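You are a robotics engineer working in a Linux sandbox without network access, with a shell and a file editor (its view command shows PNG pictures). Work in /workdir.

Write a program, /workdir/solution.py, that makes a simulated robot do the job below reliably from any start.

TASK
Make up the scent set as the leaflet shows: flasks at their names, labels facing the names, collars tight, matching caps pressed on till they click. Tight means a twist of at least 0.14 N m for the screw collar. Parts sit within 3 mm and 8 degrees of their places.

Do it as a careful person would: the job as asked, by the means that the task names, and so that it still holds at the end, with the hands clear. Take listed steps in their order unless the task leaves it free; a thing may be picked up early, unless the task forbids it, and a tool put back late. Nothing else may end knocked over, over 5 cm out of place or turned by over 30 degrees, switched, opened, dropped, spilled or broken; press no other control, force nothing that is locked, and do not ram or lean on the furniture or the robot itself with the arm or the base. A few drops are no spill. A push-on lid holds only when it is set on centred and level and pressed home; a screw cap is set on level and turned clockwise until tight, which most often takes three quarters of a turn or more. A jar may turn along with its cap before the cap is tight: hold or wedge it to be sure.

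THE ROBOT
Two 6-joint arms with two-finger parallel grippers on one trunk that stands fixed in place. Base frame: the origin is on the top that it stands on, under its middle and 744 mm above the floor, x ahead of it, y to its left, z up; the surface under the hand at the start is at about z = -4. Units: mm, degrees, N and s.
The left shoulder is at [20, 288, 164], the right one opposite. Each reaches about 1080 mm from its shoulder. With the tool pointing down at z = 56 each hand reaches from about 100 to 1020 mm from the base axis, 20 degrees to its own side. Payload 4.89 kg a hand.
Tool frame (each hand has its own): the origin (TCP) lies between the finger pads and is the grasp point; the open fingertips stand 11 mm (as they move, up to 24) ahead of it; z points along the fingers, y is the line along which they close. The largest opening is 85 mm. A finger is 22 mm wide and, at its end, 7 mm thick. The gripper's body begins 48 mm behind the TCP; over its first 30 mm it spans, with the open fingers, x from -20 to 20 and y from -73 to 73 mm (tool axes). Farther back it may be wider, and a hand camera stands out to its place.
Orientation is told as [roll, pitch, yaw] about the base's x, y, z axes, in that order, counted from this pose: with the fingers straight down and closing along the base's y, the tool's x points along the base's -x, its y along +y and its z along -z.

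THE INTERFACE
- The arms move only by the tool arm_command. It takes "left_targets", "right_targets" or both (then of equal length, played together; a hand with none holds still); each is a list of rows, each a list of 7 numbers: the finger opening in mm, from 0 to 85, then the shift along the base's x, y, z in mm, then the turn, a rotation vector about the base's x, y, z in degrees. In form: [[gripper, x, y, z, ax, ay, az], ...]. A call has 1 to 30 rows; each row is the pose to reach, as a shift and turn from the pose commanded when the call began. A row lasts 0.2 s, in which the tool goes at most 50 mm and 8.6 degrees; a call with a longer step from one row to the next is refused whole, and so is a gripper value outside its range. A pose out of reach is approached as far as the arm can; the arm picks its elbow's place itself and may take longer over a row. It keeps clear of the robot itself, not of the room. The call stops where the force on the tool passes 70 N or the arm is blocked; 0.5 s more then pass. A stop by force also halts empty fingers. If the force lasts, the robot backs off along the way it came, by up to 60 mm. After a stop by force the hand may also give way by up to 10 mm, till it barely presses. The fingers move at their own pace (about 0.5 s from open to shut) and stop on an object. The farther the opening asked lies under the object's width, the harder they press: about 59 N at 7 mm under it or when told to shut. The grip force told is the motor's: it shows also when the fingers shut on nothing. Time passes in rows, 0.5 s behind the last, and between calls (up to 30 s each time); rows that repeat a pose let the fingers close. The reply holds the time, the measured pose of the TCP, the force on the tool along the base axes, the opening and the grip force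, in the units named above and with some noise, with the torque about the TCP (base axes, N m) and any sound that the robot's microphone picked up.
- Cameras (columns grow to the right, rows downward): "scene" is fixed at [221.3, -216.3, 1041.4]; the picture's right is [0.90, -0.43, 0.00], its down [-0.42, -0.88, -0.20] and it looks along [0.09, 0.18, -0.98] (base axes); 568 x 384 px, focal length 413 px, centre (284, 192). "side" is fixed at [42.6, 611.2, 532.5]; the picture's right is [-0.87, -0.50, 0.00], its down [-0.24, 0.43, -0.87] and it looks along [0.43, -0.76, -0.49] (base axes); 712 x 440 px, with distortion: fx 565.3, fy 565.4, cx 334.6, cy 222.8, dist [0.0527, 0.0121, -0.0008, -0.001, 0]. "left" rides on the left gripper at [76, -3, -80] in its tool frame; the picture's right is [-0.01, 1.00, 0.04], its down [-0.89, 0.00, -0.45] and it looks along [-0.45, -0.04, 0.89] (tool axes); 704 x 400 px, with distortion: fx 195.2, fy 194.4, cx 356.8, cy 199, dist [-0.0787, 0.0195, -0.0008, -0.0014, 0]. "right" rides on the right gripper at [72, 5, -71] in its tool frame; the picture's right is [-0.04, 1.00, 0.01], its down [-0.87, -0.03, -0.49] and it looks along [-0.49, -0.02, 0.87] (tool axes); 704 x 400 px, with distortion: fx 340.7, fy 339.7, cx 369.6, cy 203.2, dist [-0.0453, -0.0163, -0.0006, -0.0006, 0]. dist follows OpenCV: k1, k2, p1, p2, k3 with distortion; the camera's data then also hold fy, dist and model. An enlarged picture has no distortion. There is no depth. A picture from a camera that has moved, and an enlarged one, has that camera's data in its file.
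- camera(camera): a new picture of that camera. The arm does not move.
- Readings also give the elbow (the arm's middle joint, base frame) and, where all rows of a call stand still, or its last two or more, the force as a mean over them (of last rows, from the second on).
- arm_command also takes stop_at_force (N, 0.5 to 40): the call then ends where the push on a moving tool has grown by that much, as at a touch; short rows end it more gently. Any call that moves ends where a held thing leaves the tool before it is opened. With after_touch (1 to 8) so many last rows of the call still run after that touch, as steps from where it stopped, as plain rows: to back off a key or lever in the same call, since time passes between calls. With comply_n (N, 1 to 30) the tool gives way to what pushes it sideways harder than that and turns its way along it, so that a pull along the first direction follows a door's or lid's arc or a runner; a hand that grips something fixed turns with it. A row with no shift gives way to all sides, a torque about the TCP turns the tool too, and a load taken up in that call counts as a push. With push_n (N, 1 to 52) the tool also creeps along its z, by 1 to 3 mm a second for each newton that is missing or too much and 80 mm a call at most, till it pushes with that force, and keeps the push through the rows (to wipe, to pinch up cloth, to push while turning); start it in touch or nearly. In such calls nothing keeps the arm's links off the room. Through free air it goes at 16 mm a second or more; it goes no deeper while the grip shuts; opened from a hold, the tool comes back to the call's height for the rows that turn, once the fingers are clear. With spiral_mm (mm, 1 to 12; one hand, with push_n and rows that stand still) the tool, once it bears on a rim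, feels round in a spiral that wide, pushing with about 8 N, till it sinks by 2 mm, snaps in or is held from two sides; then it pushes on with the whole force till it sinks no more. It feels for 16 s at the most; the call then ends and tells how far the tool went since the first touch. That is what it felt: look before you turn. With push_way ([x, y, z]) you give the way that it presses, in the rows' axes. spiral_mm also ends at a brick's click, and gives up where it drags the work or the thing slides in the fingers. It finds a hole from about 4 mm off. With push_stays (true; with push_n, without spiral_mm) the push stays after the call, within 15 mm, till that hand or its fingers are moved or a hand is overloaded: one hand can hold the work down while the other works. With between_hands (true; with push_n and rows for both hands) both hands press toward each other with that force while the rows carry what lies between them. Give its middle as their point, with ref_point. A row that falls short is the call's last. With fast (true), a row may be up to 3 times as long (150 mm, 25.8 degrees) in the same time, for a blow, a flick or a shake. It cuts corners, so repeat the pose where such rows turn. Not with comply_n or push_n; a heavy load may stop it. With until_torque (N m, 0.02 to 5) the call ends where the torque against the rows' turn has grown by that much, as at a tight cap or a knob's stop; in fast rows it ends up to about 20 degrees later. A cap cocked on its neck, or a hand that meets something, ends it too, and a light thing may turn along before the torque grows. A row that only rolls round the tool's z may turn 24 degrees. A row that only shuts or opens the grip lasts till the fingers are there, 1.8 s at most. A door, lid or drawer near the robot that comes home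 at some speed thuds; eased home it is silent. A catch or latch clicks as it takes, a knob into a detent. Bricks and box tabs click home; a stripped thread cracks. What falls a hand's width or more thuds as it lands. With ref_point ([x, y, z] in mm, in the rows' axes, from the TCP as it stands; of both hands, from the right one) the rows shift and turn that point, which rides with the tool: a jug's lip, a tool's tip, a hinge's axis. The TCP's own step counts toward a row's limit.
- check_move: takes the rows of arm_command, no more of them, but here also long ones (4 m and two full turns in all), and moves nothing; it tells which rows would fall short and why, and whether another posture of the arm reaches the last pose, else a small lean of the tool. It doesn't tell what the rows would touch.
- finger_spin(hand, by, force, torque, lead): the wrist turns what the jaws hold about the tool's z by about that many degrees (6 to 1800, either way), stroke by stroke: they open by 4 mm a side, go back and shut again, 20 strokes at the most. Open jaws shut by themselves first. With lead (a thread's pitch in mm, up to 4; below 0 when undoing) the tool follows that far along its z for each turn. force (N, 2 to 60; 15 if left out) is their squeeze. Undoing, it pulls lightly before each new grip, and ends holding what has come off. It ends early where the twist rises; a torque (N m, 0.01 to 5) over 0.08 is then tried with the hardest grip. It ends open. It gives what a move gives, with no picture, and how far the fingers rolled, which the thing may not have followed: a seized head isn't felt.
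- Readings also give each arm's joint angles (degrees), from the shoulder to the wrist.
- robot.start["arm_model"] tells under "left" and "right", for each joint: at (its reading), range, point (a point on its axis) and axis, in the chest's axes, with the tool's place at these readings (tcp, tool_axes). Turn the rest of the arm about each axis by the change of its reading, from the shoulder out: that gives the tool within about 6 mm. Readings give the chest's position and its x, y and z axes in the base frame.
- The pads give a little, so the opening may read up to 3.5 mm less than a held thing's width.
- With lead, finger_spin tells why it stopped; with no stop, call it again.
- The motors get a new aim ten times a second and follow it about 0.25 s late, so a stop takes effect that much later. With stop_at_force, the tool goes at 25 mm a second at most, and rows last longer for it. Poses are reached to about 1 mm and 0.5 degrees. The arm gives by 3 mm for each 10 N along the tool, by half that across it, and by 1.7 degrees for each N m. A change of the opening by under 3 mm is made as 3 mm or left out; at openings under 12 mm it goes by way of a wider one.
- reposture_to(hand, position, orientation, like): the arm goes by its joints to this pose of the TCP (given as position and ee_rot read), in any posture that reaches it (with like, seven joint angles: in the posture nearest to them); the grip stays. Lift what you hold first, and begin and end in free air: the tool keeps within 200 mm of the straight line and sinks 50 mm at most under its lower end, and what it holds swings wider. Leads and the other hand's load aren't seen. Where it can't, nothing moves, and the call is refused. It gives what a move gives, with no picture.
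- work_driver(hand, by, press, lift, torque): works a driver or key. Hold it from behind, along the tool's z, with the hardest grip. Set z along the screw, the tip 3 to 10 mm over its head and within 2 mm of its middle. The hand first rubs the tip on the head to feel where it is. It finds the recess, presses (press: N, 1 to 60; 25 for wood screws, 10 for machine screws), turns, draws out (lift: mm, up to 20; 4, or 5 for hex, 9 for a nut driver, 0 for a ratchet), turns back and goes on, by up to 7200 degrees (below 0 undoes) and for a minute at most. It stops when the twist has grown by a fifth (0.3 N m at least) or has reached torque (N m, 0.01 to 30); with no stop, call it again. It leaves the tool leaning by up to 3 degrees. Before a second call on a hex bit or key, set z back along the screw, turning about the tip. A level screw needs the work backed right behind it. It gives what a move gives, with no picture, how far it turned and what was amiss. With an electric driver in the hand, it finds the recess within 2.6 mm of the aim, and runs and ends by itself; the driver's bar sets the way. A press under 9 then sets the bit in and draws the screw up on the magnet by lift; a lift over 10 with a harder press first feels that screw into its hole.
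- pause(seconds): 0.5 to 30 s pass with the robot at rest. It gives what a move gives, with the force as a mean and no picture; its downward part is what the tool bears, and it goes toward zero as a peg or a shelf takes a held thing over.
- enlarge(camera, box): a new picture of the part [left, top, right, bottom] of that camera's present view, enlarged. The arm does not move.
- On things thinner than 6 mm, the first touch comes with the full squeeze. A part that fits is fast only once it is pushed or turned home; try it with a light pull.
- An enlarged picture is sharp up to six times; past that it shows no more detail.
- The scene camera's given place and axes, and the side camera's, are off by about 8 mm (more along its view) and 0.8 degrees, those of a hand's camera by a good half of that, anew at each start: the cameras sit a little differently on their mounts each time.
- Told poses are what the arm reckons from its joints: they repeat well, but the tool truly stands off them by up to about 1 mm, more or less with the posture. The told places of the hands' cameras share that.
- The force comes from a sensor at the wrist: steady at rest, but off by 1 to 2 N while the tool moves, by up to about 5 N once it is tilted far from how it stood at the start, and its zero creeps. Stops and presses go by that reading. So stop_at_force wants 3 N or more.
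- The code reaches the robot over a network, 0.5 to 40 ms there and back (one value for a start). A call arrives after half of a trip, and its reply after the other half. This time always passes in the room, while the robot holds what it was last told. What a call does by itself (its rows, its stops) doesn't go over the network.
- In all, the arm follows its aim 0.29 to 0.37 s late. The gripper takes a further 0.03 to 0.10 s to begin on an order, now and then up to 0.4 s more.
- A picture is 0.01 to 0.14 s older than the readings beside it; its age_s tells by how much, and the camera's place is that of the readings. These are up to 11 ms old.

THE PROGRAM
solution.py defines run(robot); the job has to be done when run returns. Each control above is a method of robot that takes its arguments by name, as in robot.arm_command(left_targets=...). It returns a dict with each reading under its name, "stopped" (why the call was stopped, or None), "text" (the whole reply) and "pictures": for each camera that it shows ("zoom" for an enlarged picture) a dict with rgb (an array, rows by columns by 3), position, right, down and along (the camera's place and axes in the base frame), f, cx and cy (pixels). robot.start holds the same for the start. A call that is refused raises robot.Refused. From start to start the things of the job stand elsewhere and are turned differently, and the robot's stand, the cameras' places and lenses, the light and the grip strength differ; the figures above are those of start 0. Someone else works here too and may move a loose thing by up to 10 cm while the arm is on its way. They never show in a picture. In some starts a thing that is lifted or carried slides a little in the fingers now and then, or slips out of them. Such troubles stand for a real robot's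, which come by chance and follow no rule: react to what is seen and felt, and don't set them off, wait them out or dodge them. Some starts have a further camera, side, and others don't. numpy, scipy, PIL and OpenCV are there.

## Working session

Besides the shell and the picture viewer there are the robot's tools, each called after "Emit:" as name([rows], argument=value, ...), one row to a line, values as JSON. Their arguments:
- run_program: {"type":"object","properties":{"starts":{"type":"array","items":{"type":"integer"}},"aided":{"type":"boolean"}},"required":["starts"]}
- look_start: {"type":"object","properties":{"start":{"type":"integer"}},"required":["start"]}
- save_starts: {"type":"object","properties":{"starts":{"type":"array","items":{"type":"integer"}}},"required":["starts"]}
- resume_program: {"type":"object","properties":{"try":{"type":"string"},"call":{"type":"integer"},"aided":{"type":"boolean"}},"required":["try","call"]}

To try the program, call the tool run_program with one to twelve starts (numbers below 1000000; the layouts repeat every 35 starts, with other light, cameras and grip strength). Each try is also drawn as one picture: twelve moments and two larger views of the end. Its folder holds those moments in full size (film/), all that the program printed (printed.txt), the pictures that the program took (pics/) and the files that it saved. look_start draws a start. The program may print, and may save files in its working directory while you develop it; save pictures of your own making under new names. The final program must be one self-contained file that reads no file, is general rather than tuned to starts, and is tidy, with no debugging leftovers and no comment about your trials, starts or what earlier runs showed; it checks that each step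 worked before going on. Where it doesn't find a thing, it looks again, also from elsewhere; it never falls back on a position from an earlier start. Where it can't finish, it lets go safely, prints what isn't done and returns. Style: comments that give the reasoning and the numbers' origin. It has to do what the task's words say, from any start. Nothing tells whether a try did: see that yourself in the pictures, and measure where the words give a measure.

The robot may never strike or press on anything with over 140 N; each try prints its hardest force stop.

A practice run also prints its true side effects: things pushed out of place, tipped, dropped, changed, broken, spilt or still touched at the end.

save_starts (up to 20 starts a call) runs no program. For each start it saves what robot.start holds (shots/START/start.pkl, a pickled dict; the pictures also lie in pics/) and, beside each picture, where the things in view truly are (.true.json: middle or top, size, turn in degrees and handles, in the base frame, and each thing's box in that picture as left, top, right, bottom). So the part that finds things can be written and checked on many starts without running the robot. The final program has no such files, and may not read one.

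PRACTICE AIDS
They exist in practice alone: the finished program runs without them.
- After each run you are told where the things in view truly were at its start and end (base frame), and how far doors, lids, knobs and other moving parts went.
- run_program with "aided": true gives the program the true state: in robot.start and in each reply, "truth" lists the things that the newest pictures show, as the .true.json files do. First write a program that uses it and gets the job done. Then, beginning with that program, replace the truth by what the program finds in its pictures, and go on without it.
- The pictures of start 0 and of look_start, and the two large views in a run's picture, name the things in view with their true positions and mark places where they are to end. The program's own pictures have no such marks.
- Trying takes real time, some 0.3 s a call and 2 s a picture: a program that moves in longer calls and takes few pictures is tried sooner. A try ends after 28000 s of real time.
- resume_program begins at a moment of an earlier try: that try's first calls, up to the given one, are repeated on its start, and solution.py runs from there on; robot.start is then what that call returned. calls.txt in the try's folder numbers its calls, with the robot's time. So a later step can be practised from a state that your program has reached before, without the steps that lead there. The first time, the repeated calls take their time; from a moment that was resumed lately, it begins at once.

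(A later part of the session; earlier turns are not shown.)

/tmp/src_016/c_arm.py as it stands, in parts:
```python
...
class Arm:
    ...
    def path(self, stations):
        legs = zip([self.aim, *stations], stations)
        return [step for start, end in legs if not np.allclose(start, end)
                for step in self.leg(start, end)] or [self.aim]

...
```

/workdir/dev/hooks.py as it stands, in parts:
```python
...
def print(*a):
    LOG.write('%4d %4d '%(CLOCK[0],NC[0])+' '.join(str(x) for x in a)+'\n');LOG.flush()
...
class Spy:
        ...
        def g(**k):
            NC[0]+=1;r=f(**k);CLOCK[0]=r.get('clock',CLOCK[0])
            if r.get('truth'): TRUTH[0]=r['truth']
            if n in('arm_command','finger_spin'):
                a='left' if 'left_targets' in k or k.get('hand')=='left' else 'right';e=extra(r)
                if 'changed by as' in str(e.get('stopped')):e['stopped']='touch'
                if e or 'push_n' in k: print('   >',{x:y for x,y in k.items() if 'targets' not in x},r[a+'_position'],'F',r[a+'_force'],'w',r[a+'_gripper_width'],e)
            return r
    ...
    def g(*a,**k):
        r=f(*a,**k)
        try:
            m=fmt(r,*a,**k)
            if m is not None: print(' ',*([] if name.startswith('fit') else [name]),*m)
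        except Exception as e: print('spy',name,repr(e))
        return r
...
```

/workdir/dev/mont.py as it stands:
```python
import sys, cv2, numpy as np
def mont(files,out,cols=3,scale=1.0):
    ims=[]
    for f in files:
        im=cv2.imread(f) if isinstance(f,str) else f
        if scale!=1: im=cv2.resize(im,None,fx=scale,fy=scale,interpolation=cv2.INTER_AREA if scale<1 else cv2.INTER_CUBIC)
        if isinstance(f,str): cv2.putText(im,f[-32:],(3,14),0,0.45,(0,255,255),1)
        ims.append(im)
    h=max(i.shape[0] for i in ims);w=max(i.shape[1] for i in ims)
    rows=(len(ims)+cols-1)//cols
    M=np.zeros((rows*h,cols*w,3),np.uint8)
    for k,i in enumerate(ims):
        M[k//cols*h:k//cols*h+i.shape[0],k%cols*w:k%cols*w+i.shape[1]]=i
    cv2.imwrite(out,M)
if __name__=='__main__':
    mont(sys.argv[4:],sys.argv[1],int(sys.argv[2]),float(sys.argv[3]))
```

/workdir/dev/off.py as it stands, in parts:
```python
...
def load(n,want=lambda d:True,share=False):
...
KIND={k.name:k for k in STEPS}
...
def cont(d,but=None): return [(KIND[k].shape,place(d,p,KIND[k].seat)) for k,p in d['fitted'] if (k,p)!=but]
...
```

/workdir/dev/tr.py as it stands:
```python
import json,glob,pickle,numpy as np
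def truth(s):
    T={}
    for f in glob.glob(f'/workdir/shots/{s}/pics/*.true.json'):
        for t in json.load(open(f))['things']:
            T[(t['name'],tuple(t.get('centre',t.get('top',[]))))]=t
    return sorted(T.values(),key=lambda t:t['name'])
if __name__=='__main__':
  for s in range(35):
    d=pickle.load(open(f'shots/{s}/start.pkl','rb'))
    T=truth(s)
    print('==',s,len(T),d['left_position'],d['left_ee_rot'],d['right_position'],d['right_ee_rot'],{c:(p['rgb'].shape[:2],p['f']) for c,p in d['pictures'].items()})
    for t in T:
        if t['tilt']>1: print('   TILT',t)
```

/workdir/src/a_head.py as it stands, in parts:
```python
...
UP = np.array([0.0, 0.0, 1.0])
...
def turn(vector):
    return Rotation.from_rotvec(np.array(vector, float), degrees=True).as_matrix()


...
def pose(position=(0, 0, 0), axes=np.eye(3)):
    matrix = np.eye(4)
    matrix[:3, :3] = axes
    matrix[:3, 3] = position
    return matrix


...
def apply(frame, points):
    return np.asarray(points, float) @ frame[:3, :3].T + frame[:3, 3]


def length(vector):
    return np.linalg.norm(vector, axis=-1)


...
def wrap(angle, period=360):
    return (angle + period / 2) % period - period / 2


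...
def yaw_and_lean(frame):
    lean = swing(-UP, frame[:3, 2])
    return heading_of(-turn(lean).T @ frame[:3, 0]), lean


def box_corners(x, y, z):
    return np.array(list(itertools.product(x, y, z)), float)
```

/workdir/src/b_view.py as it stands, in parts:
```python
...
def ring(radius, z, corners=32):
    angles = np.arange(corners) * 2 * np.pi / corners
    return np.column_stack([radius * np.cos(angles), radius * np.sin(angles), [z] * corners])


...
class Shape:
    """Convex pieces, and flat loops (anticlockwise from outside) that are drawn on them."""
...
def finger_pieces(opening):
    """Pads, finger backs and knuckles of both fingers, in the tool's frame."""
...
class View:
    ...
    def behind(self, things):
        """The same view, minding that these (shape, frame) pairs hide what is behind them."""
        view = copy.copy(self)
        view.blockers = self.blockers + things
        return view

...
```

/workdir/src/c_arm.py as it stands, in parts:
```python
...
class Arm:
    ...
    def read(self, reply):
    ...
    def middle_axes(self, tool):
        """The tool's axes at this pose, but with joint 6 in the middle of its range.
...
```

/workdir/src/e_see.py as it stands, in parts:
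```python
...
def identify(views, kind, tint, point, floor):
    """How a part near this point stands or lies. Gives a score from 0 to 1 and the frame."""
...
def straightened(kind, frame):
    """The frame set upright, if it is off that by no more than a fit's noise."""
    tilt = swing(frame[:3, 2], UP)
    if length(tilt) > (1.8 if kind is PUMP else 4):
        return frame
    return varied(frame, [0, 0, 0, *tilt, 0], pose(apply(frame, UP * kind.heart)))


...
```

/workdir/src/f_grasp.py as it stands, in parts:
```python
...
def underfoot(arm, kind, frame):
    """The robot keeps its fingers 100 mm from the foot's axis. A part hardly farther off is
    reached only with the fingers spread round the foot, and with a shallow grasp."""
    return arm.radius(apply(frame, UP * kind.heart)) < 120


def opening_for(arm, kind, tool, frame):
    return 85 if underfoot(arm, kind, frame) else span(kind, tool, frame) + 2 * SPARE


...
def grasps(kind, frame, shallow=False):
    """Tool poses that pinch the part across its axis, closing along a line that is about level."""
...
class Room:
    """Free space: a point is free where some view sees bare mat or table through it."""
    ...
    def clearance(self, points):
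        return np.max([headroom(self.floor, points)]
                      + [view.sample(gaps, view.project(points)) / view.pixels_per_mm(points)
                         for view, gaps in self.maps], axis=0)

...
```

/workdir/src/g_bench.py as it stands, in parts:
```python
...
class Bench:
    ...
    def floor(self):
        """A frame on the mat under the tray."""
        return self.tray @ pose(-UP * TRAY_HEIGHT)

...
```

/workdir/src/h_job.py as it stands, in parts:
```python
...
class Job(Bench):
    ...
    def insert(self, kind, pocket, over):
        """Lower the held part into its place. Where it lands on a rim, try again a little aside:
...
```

View /workdir/dev/m1.png

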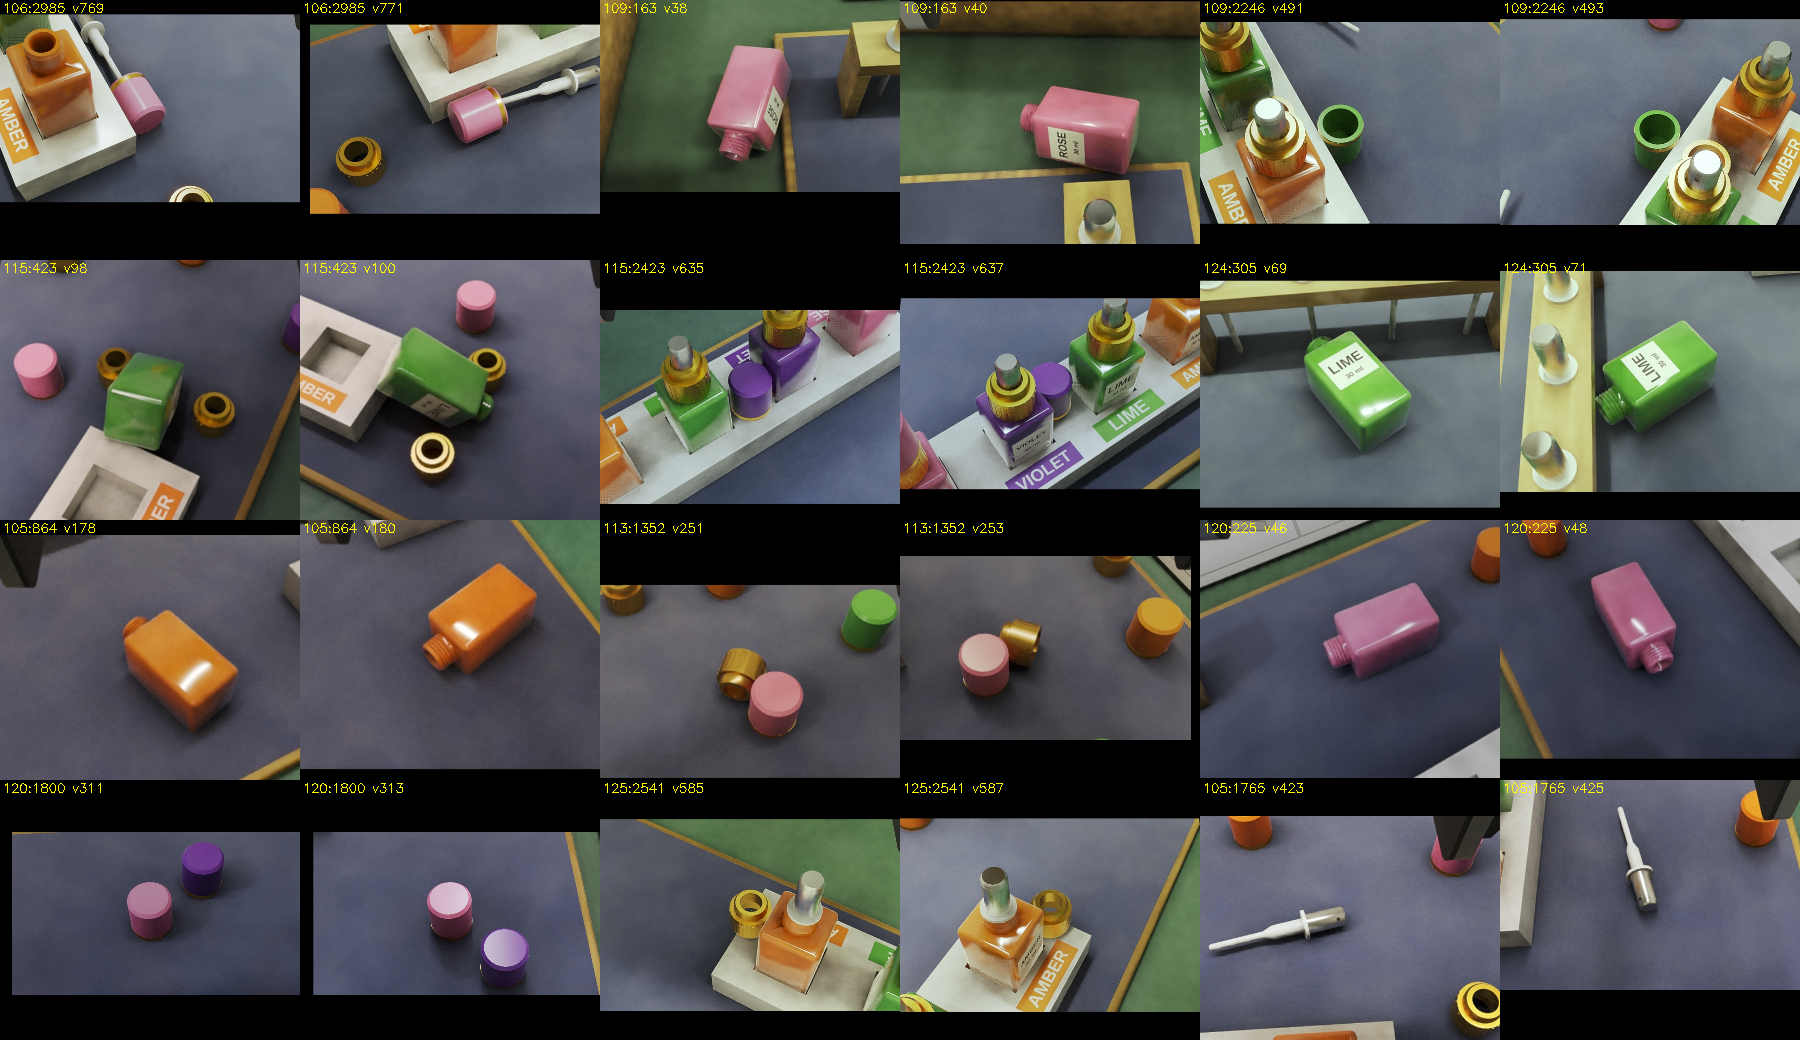

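```bash
cd /workdir && cat > dev/c31.py <<'E'
"""collect planned grasps with their outcome"""
exec(open('/workdir/dev/off.py').read())
import re,time
from multiprocessing import Pool
cv2.setNumThreads(1)
def cases(runs):
    for f in sorted(sum([glob.glob('/workdir/runs/%03d_*/log.txt'%r) for r in runs],[])):
        run,s=map(int,re.search(r'(\d+)_start(\d+)',f).groups())
        tags=[pickle.load(open(g,'rb'))['tags'] for g in sorted(glob.glob(os.path.dirname(f)+'/v???.pkl'))]
        P=None
        for l in open(f):
            if (m:=re.search(r'identify (\w+) (\w+) (\[.*?\]) \[(.*?)\] (\S+) \[(.*?)\] h(\S+) t(\S+)',l)) and float(m[5])>=KIND[m[1]].sure-.005: I=m
            if m:=re.search(r'plan \[(.*?)\] y(\S+) l(\S+) cost (\S+)',l): P=m;t=int(l[:4])
            if P and ('pick w' in l or 'met something' in l or "don't hold" in l):
                ns=eval(I[3]);ov=[i for i in range(ns[0]) if tags[i][0]=='survey']
                last=[ov[-1]]
                while last[0]-1 in ov:last.insert(0,last[0]-1)
                yield dict(run=run,s=s,t=t,kind=I[1],tint=I[2],ns=ns,point=np.array(I[4].split(),float),pos=np.array(I[6].split(),float),h=float(I[7]),tilt=float(I[8]),ov=last,gp=np.array(P[1].split(),float),gy=float(P[2]),gl=float(P[3]),cost=float(P[4]),met='met something' in l);P=None
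def one(c):
    W=load((c['run'],c['s']),lambda d:d['n'] in c['ns']);d=W[0].d;floor=d['tray']@pose(-UP*25);k=KIND[c['kind']]
    if c['tilt']<1.5: f=pose(c['pos'],turn(UP*c['h'])*length(floor[:3,0]))
    else: f=straightened(k,identify([v.behind(cont(d)) for v in W],k,c['tint'],c['point'],floor)[1])
    G=grasps(k,f,underfoot(W[0].arm,k,f))
    e=[length(g[:3,3]-c['gp'])+abs(wrap(yaw_and_lean(g)[0]-c['gy']))+abs(length(yaw_and_lean(g)[1])-c['gl']) for g in G]
    return dict(c,frame=f,tool=G[np.argmin(e)],err=min(e),tray=d['tray'],fitted=d['fitted'])
if __name__=='__main__':
    C=list(cases((25,28,29)));rng=np.random.default_rng(0)
    C=[c for c in C if c['met'] or c['tilt']>5 or rng.random()<(.45 if c['cost']>1 else .1)];print(len(C),sum(c['met'] for c in C))
    with Pool(2) as p:R=p.map(one,C,4)
    pickle.dump(R,open('/workdir/dev/plans.pkl','wb'));print(np.percentile([r['err'] for r in R],[50,90,100]))
E
time OMP_NUM_THREADS=1 python dev/c31.py
```

```text
215 43
[ 0.4   0.9  34.55]
real	4m1.175s
user	7m50.021s
sys	0m1.629s
```

```bash
cd /workdir && cat > dev/c32.py <<'E'
exec(open('/workdir/dev/off.py').read())
from multiprocessing import Pool
cv2.setNumThreads(1)
R=[r for r in pickle.load(open('/workdir/dev/plans.pkl','rb')) if r['err']<3]
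def parts(a,tool,op):
    F=finger_pieces(op)
    def S(p,sp=8): return np.vstack([Shape(p,spacing=sp).samples[:,0],*p])
    body=np.vstack([ring(np.interp(z,[-150,-80],[42,38]),z,12) for z in range(-80,-200,-18)])
    cam=apply(a.mount,S([box_corners([-24,24],[-24,24],[-28,3])],12))
    joint=np.vstack([ring(45,z,12) for z in(-45,0,45)])+apply(tool,[0,0,-242])
    return [apply(tool,S(F[:4])),apply(tool,S(F[4:])),apply(tool,body),apply(tool,cam),np.vstack([joint,joint+a.middle_axes(tool)[:,0]*100])]
def get(c):
    ns=c['ov']+[n+1 for n in c['ns']]
    W=load((c['run'],c['s']),lambda d:d['n'] in ns);k=KIND[c['kind']];floor=c['tray']@pose(-UP*25)
    return W,k,floor,Room(W,floor,k,c['frame'])
def one(c):
    W,k,floor,room=get(c);a=W[0].arm
    P=parts(a,c['tool'],opening_for(a,k,c['tool'],c['frame']))
    return [room.clearance(p).min() for p in P]+[min(p[:,2].min() for p in P[1:])-floor[2,3]]
if __name__=='__main__':
    with Pool(2) as p:O=p.map(one,R,4)
    for met in(True,False):
        print('MET',met)
        L=sorted([(min(o[:5]),i) for i,(c,o) in enumerate(zip(R,O)) if c['met']==met],reverse=met)
        for m,i in L[:45 if met else 28]:
            c=R[i];print('%d:%d:%d %s t%.0f l%.0f c%.0f'%(c['run'],c['s'],c['t'],c['kind'],c['tilt'],c['gl'],c['cost']),*np.round(O[i]).astype(int))
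        print(np.percentile([m for m,_ in L],[10,25,50,75]),len(L))
E
time OMP_NUM_THREADS=1 python dev/c32.py
```

```text
MET True
29:120:211 flask t89 l44 c4 38 3 4 21 27 29
29:109:2548 cap t180 l44 c5 1 19 1 4 6 8
29:124:433 flask t92 l57 c3 2 6 0 20 3 20
29:109:2384 cap t180 l44 c6 1 19 0 4 6 8
29:124:296 flask t92 l57 c4 2 5 0 20 2 20
29:120:1792 cap t0 l0 c3 0 6 17 23 123 48
29:109:2232 cap t179 l30 c6 -1 12 17 -2 66 41
29:115:477 flask t121 l2 c3 -2 2 10 4 126 49
29:109:241 flask t95 l20 c7 -3 0 16 16 93 21
29:109:372 flask t94 l20 c8 -3 0 16 16 93 22
29:109:196 flask t95 l19 c8 -3 -1 14 18 93 22
25:12:840 collar t0 l0 c3 -3 4 8 17 97 45
29:109:285 flask t95 l20 c7 -3 0 16 16 92 21
29:109:328 flask t94 l20 c7 -3 1 15 16 93 22
29:120:301 flask t90 l57 c4 18 6 -3 11 2 21
29:109:151 flask t95 l36 c7 -3 0 13 23 22 13
29:109:2303 cap t179 l57 c9 -4 11 -3 20 5 28
29:109:2631 cap t180 l57 c9 -4 11 -3 21 5 28
29:113:1439 collar t90 l30 c8 -4 -1 1 20 43 36
29:109:2466 cap t180 l57 c9 -5 11 -2 20 5 27
29:113:1341 collar t90 l30 c8 -5 -2 1 20 41 36
29:113:1389 collar t90 l30 c8 -5 -2 1 6 42 34
29:115:2509 cap t0 l15 c8 -5 3 16 14 124 69
29:115:2457 cap t0 l15 c8 -5 3 16 42 124 69
29:115:2415 cap t0 l0 c6 -6 2 26 20 150 72
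29:125:2536 collar t0 l0 c9 -6 1 19 7 138 70
29:124:528 flask t92 l30 c8 2 -6 23 9 47 35
29:105:1756 pump t90 l44 c3 27 13 3 -7 41 5
29:124:481 flask t92 l30 c8 2 -7 23 11 47 33
29:124:342 flask t92 l30 c8 1 -7 21 9 48 32
29:124:389 flask t92 l30 c8 0 -7 21 9 48 34
29:106:3183 cap t90 l23 c14 -8 -9 20 16 101 29
29:106:3084 cap t90 l23 c14 -8 -9 19 16 101 30
29:106:3127 cap t90 l57 c12 -10 -1 -2 8 7 21
29:106:3025 cap t90 l57 c11 -10 -1 -2 10 7 21
29:106:3235 cap t90 l57 c12 -10 -1 -2 9 7 21
29:106:2969 cap t90 l57 c11 -10 -1 -5 14 7 21
29:115:577 flask t88 l57 c8 26 -11 -9 28 4 20
29:105:851 flask t88 l57 c8 35 15 -13 15 2 19
28:101:329 flask t0 l44 c12 -6 -13 8 37 58 53
28:101:447 flask t0 l44 c12 -6 -13 8 37 59 53
29:105:958 flask t89 l57 c7 29 16 -13 15 -2 20
[-10.93  -8.55  -4.88  -2.61] 42
MET False
25:15:1073 cap t0 l0 c7 13 5 -9 20 113 38
29:105:1057 flask t90 l47 c5 7 -2 -9 19 37 19
25:8:974 collar t0 l0 c14 -1 -9 -9 13 52 45
28:101:785 flask t0 l44 c12 -9 4 8 32 58 15
29:115:2680 cap t0 l0 c10 -7 -3 25 16 149 71
25:12:1303 cap t0 l0 c8 19 3 -6 12 99 37
29:113:255 flask t1 l0 c5 -6 1 25 21 141 81
25:4:286 pump t0 l44 c4 -5 4 28 23 46 64
25:3:284 pump t0 l30 c5 -4 1 35 20 94 100
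25:16:322 pump t0 l0 c7 -4 1 56 43 114 103
28:103:454 pump t0 l44 c3 -4 5 26 6 36 65
25:31:961 pump t1 l0 c6 -4 1 55 41 114 105
29:113:1493 collar t90 l30 c8 -3 -2 1 6 42 34
28:95:1163 cap t0 l0 c7 -3 -3 0 15 54 48
29:118:2155 pump t0 l0 c7 -3 -3 55 44 113 105
29:106:1077 pump t1 l0 c7 -3 -1 58 42 114 104
25:16:405 pump t1 l0 c6 -3 1 57 44 114 104
25:13:150 flask t0 l0 c4 2 -3 17 9 135 71
28:95:1207 cap t1 l0 c9 5 -3 -1 25 65 48
28:102:452 pump t1 l0 c5 -3 2 53 38 113 106
28:94:325 pump t1 l0 c7 -3 -2 56 41 115 103
29:108:946 pump t1 l0 c7 -2 -3 52 43 112 106
28:102:320 pump t0 l0 c6 -3 4 53 39 114 107
29:105:325 flask t89 l44 c0 34 6 -3 19 39 27
29:124:828 pump t0 l0 c4 2 -3 53 38 113 106
29:129:569 pump t0 l0 c4 -3 11 57 41 114 103
29:105:275 flask t90 l15 c6 6 -3 19 9 91 42
29:105:1247 pump t0 l0 c4 -3 4 53 40 113 106
[-3.21 -1.7   1.83  6.74] 171
real	0m34.313s
user	0m58.174s
sys	0m6.401s
```

```bash
cd /workdir && wc -l src/*.py && ls dev | head -100 && cat dev/mk.sh
```

```text
  107 src/a_head.py
  319 src/b_view.py
  229 src/c_arm.py
   86 src/d_parts.py
  250 src/e_see.py
  102 src/f_grasp.py
  203 src/g_bench.py
  405 src/h_job.py
 1701 total
c1.py
c10.py
c11.py
c12.py
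c13.py
c14.py
c15.py
c16.py
c17.py
c18.py
c19.py
c2.py
c20.py
c21.py
c22.py
c23.py
c24.py
c25.py
c26.py
c27.py
c28.py
c29.py
c3.py
c30.py
c31.py
c32.py
c4.py
c5.py
c6.py
c7.py
c8.py
c9.py
cal0_left.pkl
cal0_right.pkl
cases.pkl
drop.py
e1.py
e2.py
e3.py
e4.py
e5.py
e6.py
e7.py
ed.py
faces.pkl
flip.pkl
hooks.py
idstat.py
k_left.npy
k_right.npy
lib0.py
m1.png
m2.png
m3.png
met.py
mk.sh
mont.py
off.py
plans.pkl
reid.py
seg.sh
show.py
sum.sh
t2.py
tr.py
x.py
#!/bin/sh
cd /workdir && cat src/*.py dev/hooks.py $@ > solution.py && python -m py_compile solution.py && (python -m pyflakes solution.py 2>/dev/null; true) && rm -rf __pycache__
```

```bash
cd /workdir && cat src/h_job.py
```

```text
# ---------------------------------------------------------------- the job

TIGHT = 0.3    # N m: twice the 0.14 asked for, and a third of what the thread bears at least
PITCH = 2.0    # of the collar's thread: it sinks 5 mm in two and a half turns
PRESS = 60.0   # a push fit takes up to 49 N, and the arm stops by itself at 70 N
LOOK_GAP = 32  # from this high, the hand's camera sees past a held part to its place
MISHAPS = 7    # after so many, a part is given up


class Job(Bench):
    """Picks the parts up and fits them."""

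    def __init__(self, robot):
        super().__init__(robot)
        self.held = None  # the held part's frame in the tool's frame
        self.tried = []   # the grasps so far
        self.origins = {}  # by (kind, pocket): the frame at which a part was last at rest
        self.mishaps, self.done = Counter(), []

    def holding_at(self, frame, held):
        """The tool's pose that has the held part at this frame."""
        return rigid(frame) @ inverse(rigid(held))

    def carrying(self, kind, held):
        """The TCP's height at which a held part passes over everything on the table."""
        return self.cruising + max(length(apply(held, kind.shape.points)).max() - tip_ahead(0), 0)

    def way_in(self, kind, pocket, held):
        """The tool's pose over the pocket, or None. Only a flask has to face one way."""
        over = self.place_of(pocket, kind.entry + LOOK_GAP)
        tools = [self.holding_at(over @ pose(axes=turn(UP * yaw)), held)
                 for yaw in ([0] if kind is FLASK else range(0, 360, 15))]
        for tool in sorted(tools, key=lambda tool: abs(self.arm.wrist_angle(tool))):
            home = shifted(tool, -UP * (kind.entry + LOOK_GAP - kind.touch))
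            clear = abs(tool[:3, 2] @ self.tray[:3, 1]) < 0.3  # not leaning over the neighbours
            if clear and self.arm.can_reach(tool, self.carrying(kind, held), home):
                return tool
        return None

    def way_aside(self, kind, frame, grasp, room):
        """The tool's pose that sets the part down on a free piece of the mat or table, upright
        if this grasp allows it, and else lying so that the next grasp will."""
        arm, held = self.arm, inverse(grasp) @ frame
        upright = slant_of(grasp, frame) < STEEPEST
        flat = unit(np.cross(grasp[:3, 1], UP))
        axis = UP if upright else flat * np.sign(grasp[:3, 0] @ frame[:3, 2] * grasp[:3, 0] @ flat)
        rests = pose(axes=turn(swing(frame[:3, 2], axis)) @ frame[:3, :3])
        rests = shifted(rests, -apply(rests, UP * kind.heart) * [1, 1, 0]
                        - UP * lowest(kind.shape, rests))
        next_holds = [(awkwardness(kind, tool, rests), inverse(tool) @ rests)
                      for tool in grasps(kind, rests)
                      if slant_of(tool, rests) < (5 if upright else 40)]
        least = min(cost for cost, _ in next_holds)
        next_holds = [hold for cost, hold in next_holds if cost < least + 1]
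        spots = apply(self.floor, box_corners(range(0, 160, 10), range(-260, 261, 10), [0]))
        gaps = np.where(arm.radius(spots) > 290, room.clearance(spots), -99)
        frames = []
        while len(frames) < 100 and gaps.max() > 28:
            spot = spots[gaps.argmax()]
            gaps[length(spots - spot) < 45] = -99
            frames += [pose(spot, turn(UP * yaw)) @ rests for yaw in range(0, 360, 20)]
        options = []
        for resting in frames:
            tool, *nexts = (self.holding_at(resting, hold) for hold in (held, *next_holds))
            costs = room.costs(arm, [tool, *nexts], resting)
            options.append((costs[0] + costs[1:].min() + abs(arm.wrist_angle(tool)) / 200,
                            tool, nexts[costs[1:].argmin()]))
        for cost, tool, then in sorted(options, key=lambda option: option[0])[:40]:
            if (cost < 12 and arm.can_reach(then, self.cruising)
                    and arm.can_reach(tool, self.carrying(kind, held))):
                return tool
        return None

    def plan(self, kind, pocket, frame, facing, room, crowding):
        """A grasp, where it takes the part, and whether that is to the pocket. crowding is the
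        highest of the room's costs that will do.

        A part that lies, or stands so near the arm's foot that only a leaning hand gets at
        it, is first set down elsewhere. A pump can't stand, and goes in from a leaning hand.
        """
        arm, options = self.arm, []
        tools = grasps(kind, frame, shallow=underfoot(arm, kind, frame))
        nearing = [arm.climb(tool, tool[2, 3] + 30)[1] for tool in tools]
        costs = np.maximum(room.costs(arm, tools, frame), room.costs(arm, nearing, frame))
        for tool, cost in zip(tools, costs):
            if cost > crowding:
                continue
            slant, awkward = slant_of(tool, frame), awkwardness(kind, tool, frame)
            direct = slant < STEEPEST if kind is PUMP else facing and slant < 6 and awkward < 2
            cost += 0 if direct else 8 if slant < STEEPEST else 16
            cost += awkward + slant / 20 + abs(arm.wrist_angle(tool)) / 200
            cost += 8 * sum(likeness(tool, other) for other in self.tried)
            options.append((cost, tool, direct))
        for _, tool, direct in sorted(options, key=lambda option: option[0]):
            arm.grip(opening_for(arm, kind, tool, frame))
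            if arm.can_reach(tool, self.cruising):
                arm.grip(kind.width)
                target = (self.way_in(kind, pocket, inverse(tool) @ frame) if direct
                          else self.way_aside(kind, frame, tool, room))
                if target is not None:
                    return tool, target, direct
        raise BeyondArm(f"the {arm.side} hand can't get at the {kind.name}")

    def picture_of(self, *things):
        points = np.vstack([apply(frame, shape.points) for shape, frame in things])
        return self.arm.picture(np.vstack([points + 8, points - 8]))

    def holds(self, kind):
        """The pads give by up to 3.5 mm. A part may be held askew, a flask by its corners."""
        width = kind.width * self.scale
        return width - 4 < self.arm.width < width * (1.45 if kind is FLASK else 1.3)

    def check_hold(self, kind):
        if not self.holds(kind):
            raise Failed(f"the fingers, {self.arm.width:.0f} mm apart, don't hold the {kind.name}")

    def pick(self, kind, frame, grasp):
        arm, shape = self.arm, showing(kind, frame)
        fingertips = apply(grasp, np.vstack(finger_pieces(kind.width)))[:, 2].min()
        top = max(apply(frame, shape.points)[:, 2].max(), self.floor[2, 3] + 35)
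        arm.grip(opening_for(arm, kind, grasp, frame))
        arm.go(grasp, self.cruising, short=max(top + 45 - fingertips, LIFT))
        # Someone may have moved it since it was seen.
        view = self.picture_of((shape, frame)).behind(self.contents())
        if length((locate(view, kind.name, shape, frame) - frame)[:3, 3]) > 2.5:
            raise Failed(f"the {kind.name} has shifted")
        if arm.feel(arm.above(grasp), grasp, pace=4) > 2:
            raise Failed(f"the hand met something on its way down to the {kind.name}")
        arm.grip(0)
        self.check_hold(kind)
        # Its height is still known, so this one view places it in the hand.
        view = self.picture_of((shape, frame)).behind(self.contents())
        support, seen = fit([view], shape, frame, [2, 2, 0, 0, 0, 0, 0])
        self.held = inverse(arm.tool) @ (seen if support > 0.5 else frame)

    def release(self):
        """Open just enough, and go up from the part."""
        self.held = None
        if self.arm.opening == 0:
            self.arm.grip(self.arm.width + 11)
        self.arm.move(*self.arm.climb(self.arm.aim, self.cruising + 15))

    def set_down(self, kind, pocket, tool):
        self.arm.go(tool, self.carrying(kind, self.held), short=LIFT + 20)
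        self.check_hold(kind)
        if self.arm.feel(self.arm.above(tool), shifted(tool, UP * 10), pace=5) < 2:
            self.arm.feel(shifted(tool, -UP * 14), pace=1.5)  # the table is 11 mm under the mat
        self.origins[kind, pocket] = self.arm.tool @ self.held
        self.release()

    def see_in_hand(self, view, kind):
        """Between flat pads a part can turn about the closing line, and slide. One view hardly
        tells which way it has slid, so that is taken to be mainly downward."""
        tool = self.arm.tool
        pads = pose(apply(tool, [0, 0, 15]), turn(UP * heading_of(tool[:3, 1])))
        support, frame = fit_nearby([view], kind.shape, tool @ self.held,
                                    [0.3, 0.15, 4, 4, 0.3, 0, 0], each_way(0, 0, 6, 12), about=pads)
        if support < 0.5:
            raise Failed(f"the {kind.name} can't be made out in the hand")
        self.held = inverse(tool) @ frame

    def see_pocket(self, view, pocket):
        """Place the tray anew, for it is loose. Gives the view, minding what hides the pocket's
        parts, and the frame of its floor."""
        self.tray = locate(view.behind(self.contents()), "tray", TRAY, self.tray)
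        return view.behind(self.contents(pocket) + [(TRAY, self.tray)]), self.place_of(pocket, 0)

    def see_work(self, view, kind, pocket):
        """A frame on the pocket's floor, on the axis along which the part has to come down.

        The pocket shows best, but what stands in it has a millimetre of play. Bare glass and a
        bare pump show less well, so for them the middle between the two is taken.
        """
        view, place = self.see_pocket(view, pocket)
        if kind is FLASK:
            return place
        if kind is COLLAR:
            seen = locate(view, "pump", PUMP_HEAD, place @ pose(UP * PUMP.seat))
        else:
            seen = locate(view, "flask", stack_under(kind), place)
        return shifted(place, (seen - place)[:3, 3] * [1, 1, 0] / (1 if kind is CAP else 2))

    def line_up(self, kind, pocket):
        """Look at the held part and its place together, till the one is upright over the other.
        Gives the tool's pose that has the part at rest there."""
        arm = self.arm
        for _ in range(4):
            self.check_hold(kind)
            view = self.picture_of((kind.shape, arm.tool @ self.held),
                                   (ROUND_POCKET, self.place_of(pocket, 0)))
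            self.see_in_hand(view, kind)
            part = arm.tool @ self.held
            work = self.see_work(view.behind([(kind.shape, part)]), kind, pocket)
            axes = work[:3, :3] if kind is FLASK else turn(swing(part[:3, 2], UP)) @ part[:3, :3]
            over, rest = (self.holding_at(pose(apply(work, UP * height), axes), self.held)
                          for height in (kind.entry + LOOK_GAP, kind.touch))
            if length(over[:3, 3] - arm.position) < 6 and angle_between(part[:3, 2], UP) < 4:
                return rest
            arm.move(over)
        raise Failed(f"the {kind.name} does not come to hang over its place")

    def insert(self, kind, pocket, over):
        """Lower the held part into its place. Where it lands on a rim, try again a little aside:
        the tries lie like a sunflower's seeds, which cover a disc evenly."""
        arm = self.arm
        arm.go(over, self.carrying(kind, self.held))
        gap = depth = (kind.entry - kind.touch) * self.scale
        entered = 8  # no rim is lower than this, but for the neck's under a collar or a cap
        for attempt in range(10):
            aside = level(137.5 * attempt) * np.sqrt(attempt) / 2
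            if gap > entered:
                rest = self.line_up(kind, pocket)
                arm.move(shifted(rest, aside + UP * (depth + 8)))
            else:  # lifted any farther, it might take the flask along
                arm.move(shifted(arm.aim, UP * 2), shifted(rest, aside + UP * (gap + 2)))
            gap = arm.feel(shifted(rest, aside - UP * 3), pace=1.5) - 3
            self.check_hold(kind)
            if gap < (2.8 if kind in (COLLAR, CAP) else entered):
                return
            if gap > entered:
                arm.move(shifted(arm.aim, UP * (depth + LOOK_GAP - gap)))
        if gap > entered:
            raise Failed(f"the {kind.name} does not go in")

    def bring(self, kind, pocket, crowding):
        """Fetch a part and lower it into its place. It is still held at the end."""
        tint = {PUMP: "pale", COLLAR: "gold"}.get(kind, self.scents[pocket])
        for _ in range(4):
            frame, facing, room = self.find(kind, tint, self.origins.get((kind, pocket)))
            self.origins[kind, pocket] = frame
            grasp, target, direct = self.plan(kind, pocket, frame, facing, room, crowding)
            self.tried.append(grasp)
            self.pick(kind, frame, grasp)
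            if direct:
                return self.insert(kind, pocket, target)
            self.set_down(kind, pocket, target)
        raise BeyondArm(f"the {self.arm.side} hand gets no grasp that will fit the {kind.name}")

    def straight_down(self, fingertips, opening):
        """The tool's pose with its fingertips at this point, and its wrist free to turn."""
        tool = pose(fingertips + UP * tip_ahead(opening), TOOL_DOWN)
        return pose(tool[:3, 3], self.arm.middle_axes(tool))

    def tighten(self, pocket):
        """Take the collar anew, on the neck's axis, spin it down and give it its last twist.

        The square pocket keeps the flask from turning along. The light tray holds the thread's
        friction (0.03 N m) by itself, and the last twist while it is pressed down.
        """
        arm = self.arm
        # Fingertips 6 mm up the collar stay off the flask's shoulder, which would pass for tight.
        tool = self.straight_down(apply(self.inspect(COLLAR, pocket), UP * 6), COLLAR.width)
        opening = COLLAR.width + 2 * SPARE
        arm.grip(opening)
        arm.go(tool, self.cruising, short=40)
        if arm.feel(tool, pace=4) > 2:
            raise Failed("the hand met something on its way down to the collar")
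        for _ in range(5):  # a spin ends after about three turns, whether it is down or not
            spin = arm.read(arm.robot.finger_spin(hand=arm.side, by=1400, force=10, torque=0.06,
                                                  lead=PITCH))
            arm.aim = arm.tool
            if not spin["stopped"]:
                continue
            arm.move(pose(arm.position, tool[:3, :3]))
            arm.grip(0)
            self.check_hold(COLLAR)
            arm.play([arm.aim] * 5, push_n=20)
            clockwise = [arm.aim @ pose(axes=turn(UP * angle)) for angle in range(2, 61, 2)]
            twist = arm.play(clockwise, push_n=20, until_torque=TIGHT)
            on_collar = pose(arm.position, tool[:3, :3])
            arm.grip(opening)
            if "torque grew" in str(twist["stopped"]):
                return self.release()
            arm.move(on_collar)
        raise Failed("the collar has not come tight")

    def press(self, pocket):
        """Press the cap home: in the grip, which keeps it level, else with shut fingertips."""
        arm = self.arm
        if self.held is None:
            tool = self.straight_down(apply(self.inspect(CAP, pocket), UP * CAP.top), 0)
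            arm.grip(0)
            arm.go(tool, self.cruising + 20, short=12)
            if arm.feel(shifted(tool, -UP * 5), pace=1.5) < 1:
                raise Failed("the cap is not felt")
        slipped = arm.position[2] - 6
        for _ in range(15):
            if "snap" in arm.heard or arm.force[2] > PRESS or arm.position[2] < slipped:
                break
            # The arm gives by 0.3 mm a newton along the tool, and by half that across it.
            # Following the sideways force keeps the cap from binding.
            down = min(0.3 * (PRESS + 3 - arm.force[2]), 3)
            arm.play([shifted(arm.aim, [*arm.force[:2] * 0.15, -down])] * 2)
        arm.play([arm.tool])  # ease off before the fingers open
        self.release()
        if "snap" not in arm.heard:
            raise Failed("the cap has not clicked")

    def see_fitted(self, kind, pocket):
        """The frame of a part on its place, with its height measured against what is under it."""
        middle = pose(UP * (kind.touch + kind.seat) / 2)
        place = self.place_of(pocket, 0)
        view = self.picture_of((ROUND_POCKET, place), (kind.shape, place @ middle))
        view, base = self.see_pocket(view, pocket)
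        if kind is not FLASK:
            below = view.behind([(kind.shape, base @ middle)])
            base = locate(below, "flask", stack_under(kind), base)
        play, height = 1.5 * (kind in (FLASK, PUMP)), 3 * (kind is not FLASK)
        support, frame = fit_nearby([view], showing(kind, base), base @ middle,
                                    [play, play, height, 0, 0, play, 0],
                                    each_way(0, 0, height) + each_way(0, 0, 2.5 * height))
        if support < 0.55:
            raise Failed(f"the {kind.name} is not seen in its place")
        if kind is FLASK and not bears_label([view], frame):
            raise Failed("the label is not seen to face the name")
        return frame

    def inspect(self, kind, pocket):
        """Look at a fitted part from the names' side. If it isn't there, it is loose again."""
        headings = heading_of(self.tray[:3, 0]) + np.array([0, 30, -30, 55, -55, 15, -15])
        trouble = Failed(f"the {kind.name} can't be got into view")
        for _ in range(2):
            middle = self.place_of(pocket, 55)[:3, 3]
            for _ in itertools.islice(self.viewpoints(middle, headings), 2):
                try:
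                    return self.see_fitted(kind, pocket)
                except Failed as seen:
                    trouble = seen
            self.search_tray(height_play=0)
        self.fitted.remove((kind, pocket))
        self.origins[kind, pocket] = self.place_of(pocket, kind.touch)
        raise trouble

    def finish(self, kind, pocket):
        """Let go of a part that rests in its place, make it fast, and see that it is home."""
        if kind is CAP:
            self.press(pocket)
        elif self.held is not None:
            self.release()
        if kind is COLLAR:
            self.tighten(pocket)
        proud = self.inspect(kind, pocket)[2, 3] - self.place_of(pocket, kind.seat)[2, 3]
        if proud > 3.5:  # one view tells a height to 3 mm; a loose collar is 4 mm higher or more
            raise Failed(f"the {kind.name} sits {proud:.1f} mm too high")

    def let_go(self, kind, pocket):
        """After a mishap: put back what is still held, and take the hand away."""
        with contextlib.suppress(Failed):
            if self.held is not None and self.holds(kind):
                self.set_down(kind, pocket, self.holding_at(self.origins[kind, pocket], self.held))
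        with contextlib.suppress(Failed):
            self.release()
            self.arm.park()

    def fit_part(self, kind, pocket, arm, crowding):
        """Go on with one part till it is done, is given up, or is beyond this arm."""
        part, arm.heard = (kind, pocket), ""
        while part not in self.done and self.mishaps[part] < MISHAPS:
            try:
                self.use(arm)
                if part not in self.fitted:
                    self.bring(kind, pocket, crowding)
                    self.fitted.append(part)
                self.finish(kind, pocket)
                self.done.append(part)
            except (Failed, arm.robot.Refused) as trouble:
                print(f"{self.scents[pocket]} {kind.name}: {trouble}")
                self.let_go(kind, pocket)
                if isinstance(trouble, BeyondArm):
                    return
                self.mishaps[part] += 1
                self.overviews = []

    def do_step(self, kind, pockets):
        """One step of the leaflet. Gives the pockets at which it is done.

        Flasks and pumps are laid out to the left of the tray, collars and caps to its right.
        A part that is hard to get at waits till the others are out of its way; then the far
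        arm has a try, and only then does a hand feel its way into a tight place.
        """
        near, far = (self.left, self.right)[::1 if kind in (FLASK, PUMP) else -1]
        for arm, crowding in ((near, 9), (near, 14), (far, 14), (near, 60), (far, 60)):
            self.overviews = []
            for pocket in pockets:
                self.fit_part(kind, pocket, arm, crowding)
        return [pocket for pocket in pockets if (kind, pocket) in self.done]


def run(robot):
    job = Job(robot)
    try:
        for arm in (job.left, job.right):
            arm.park()
        for arm in (job.right, job.left):
            job.use(arm)
            job.calibrate()
        pockets = range(len(POCKETS))
        for kind in STEPS:  # nothing is built on a part that has failed
            pockets = job.do_step(kind, pockets)
        job.arm.park()
    except (Failed, robot.Refused) as trouble:
        print(f"Stopped: {trouble}")
    for kind, pocket in itertools.product(STEPS, range(len(POCKETS))):
        if (kind, pocket) not in job.done:
            print(f"Not done: the {job.scents[pocket]} {kind.name}")
```

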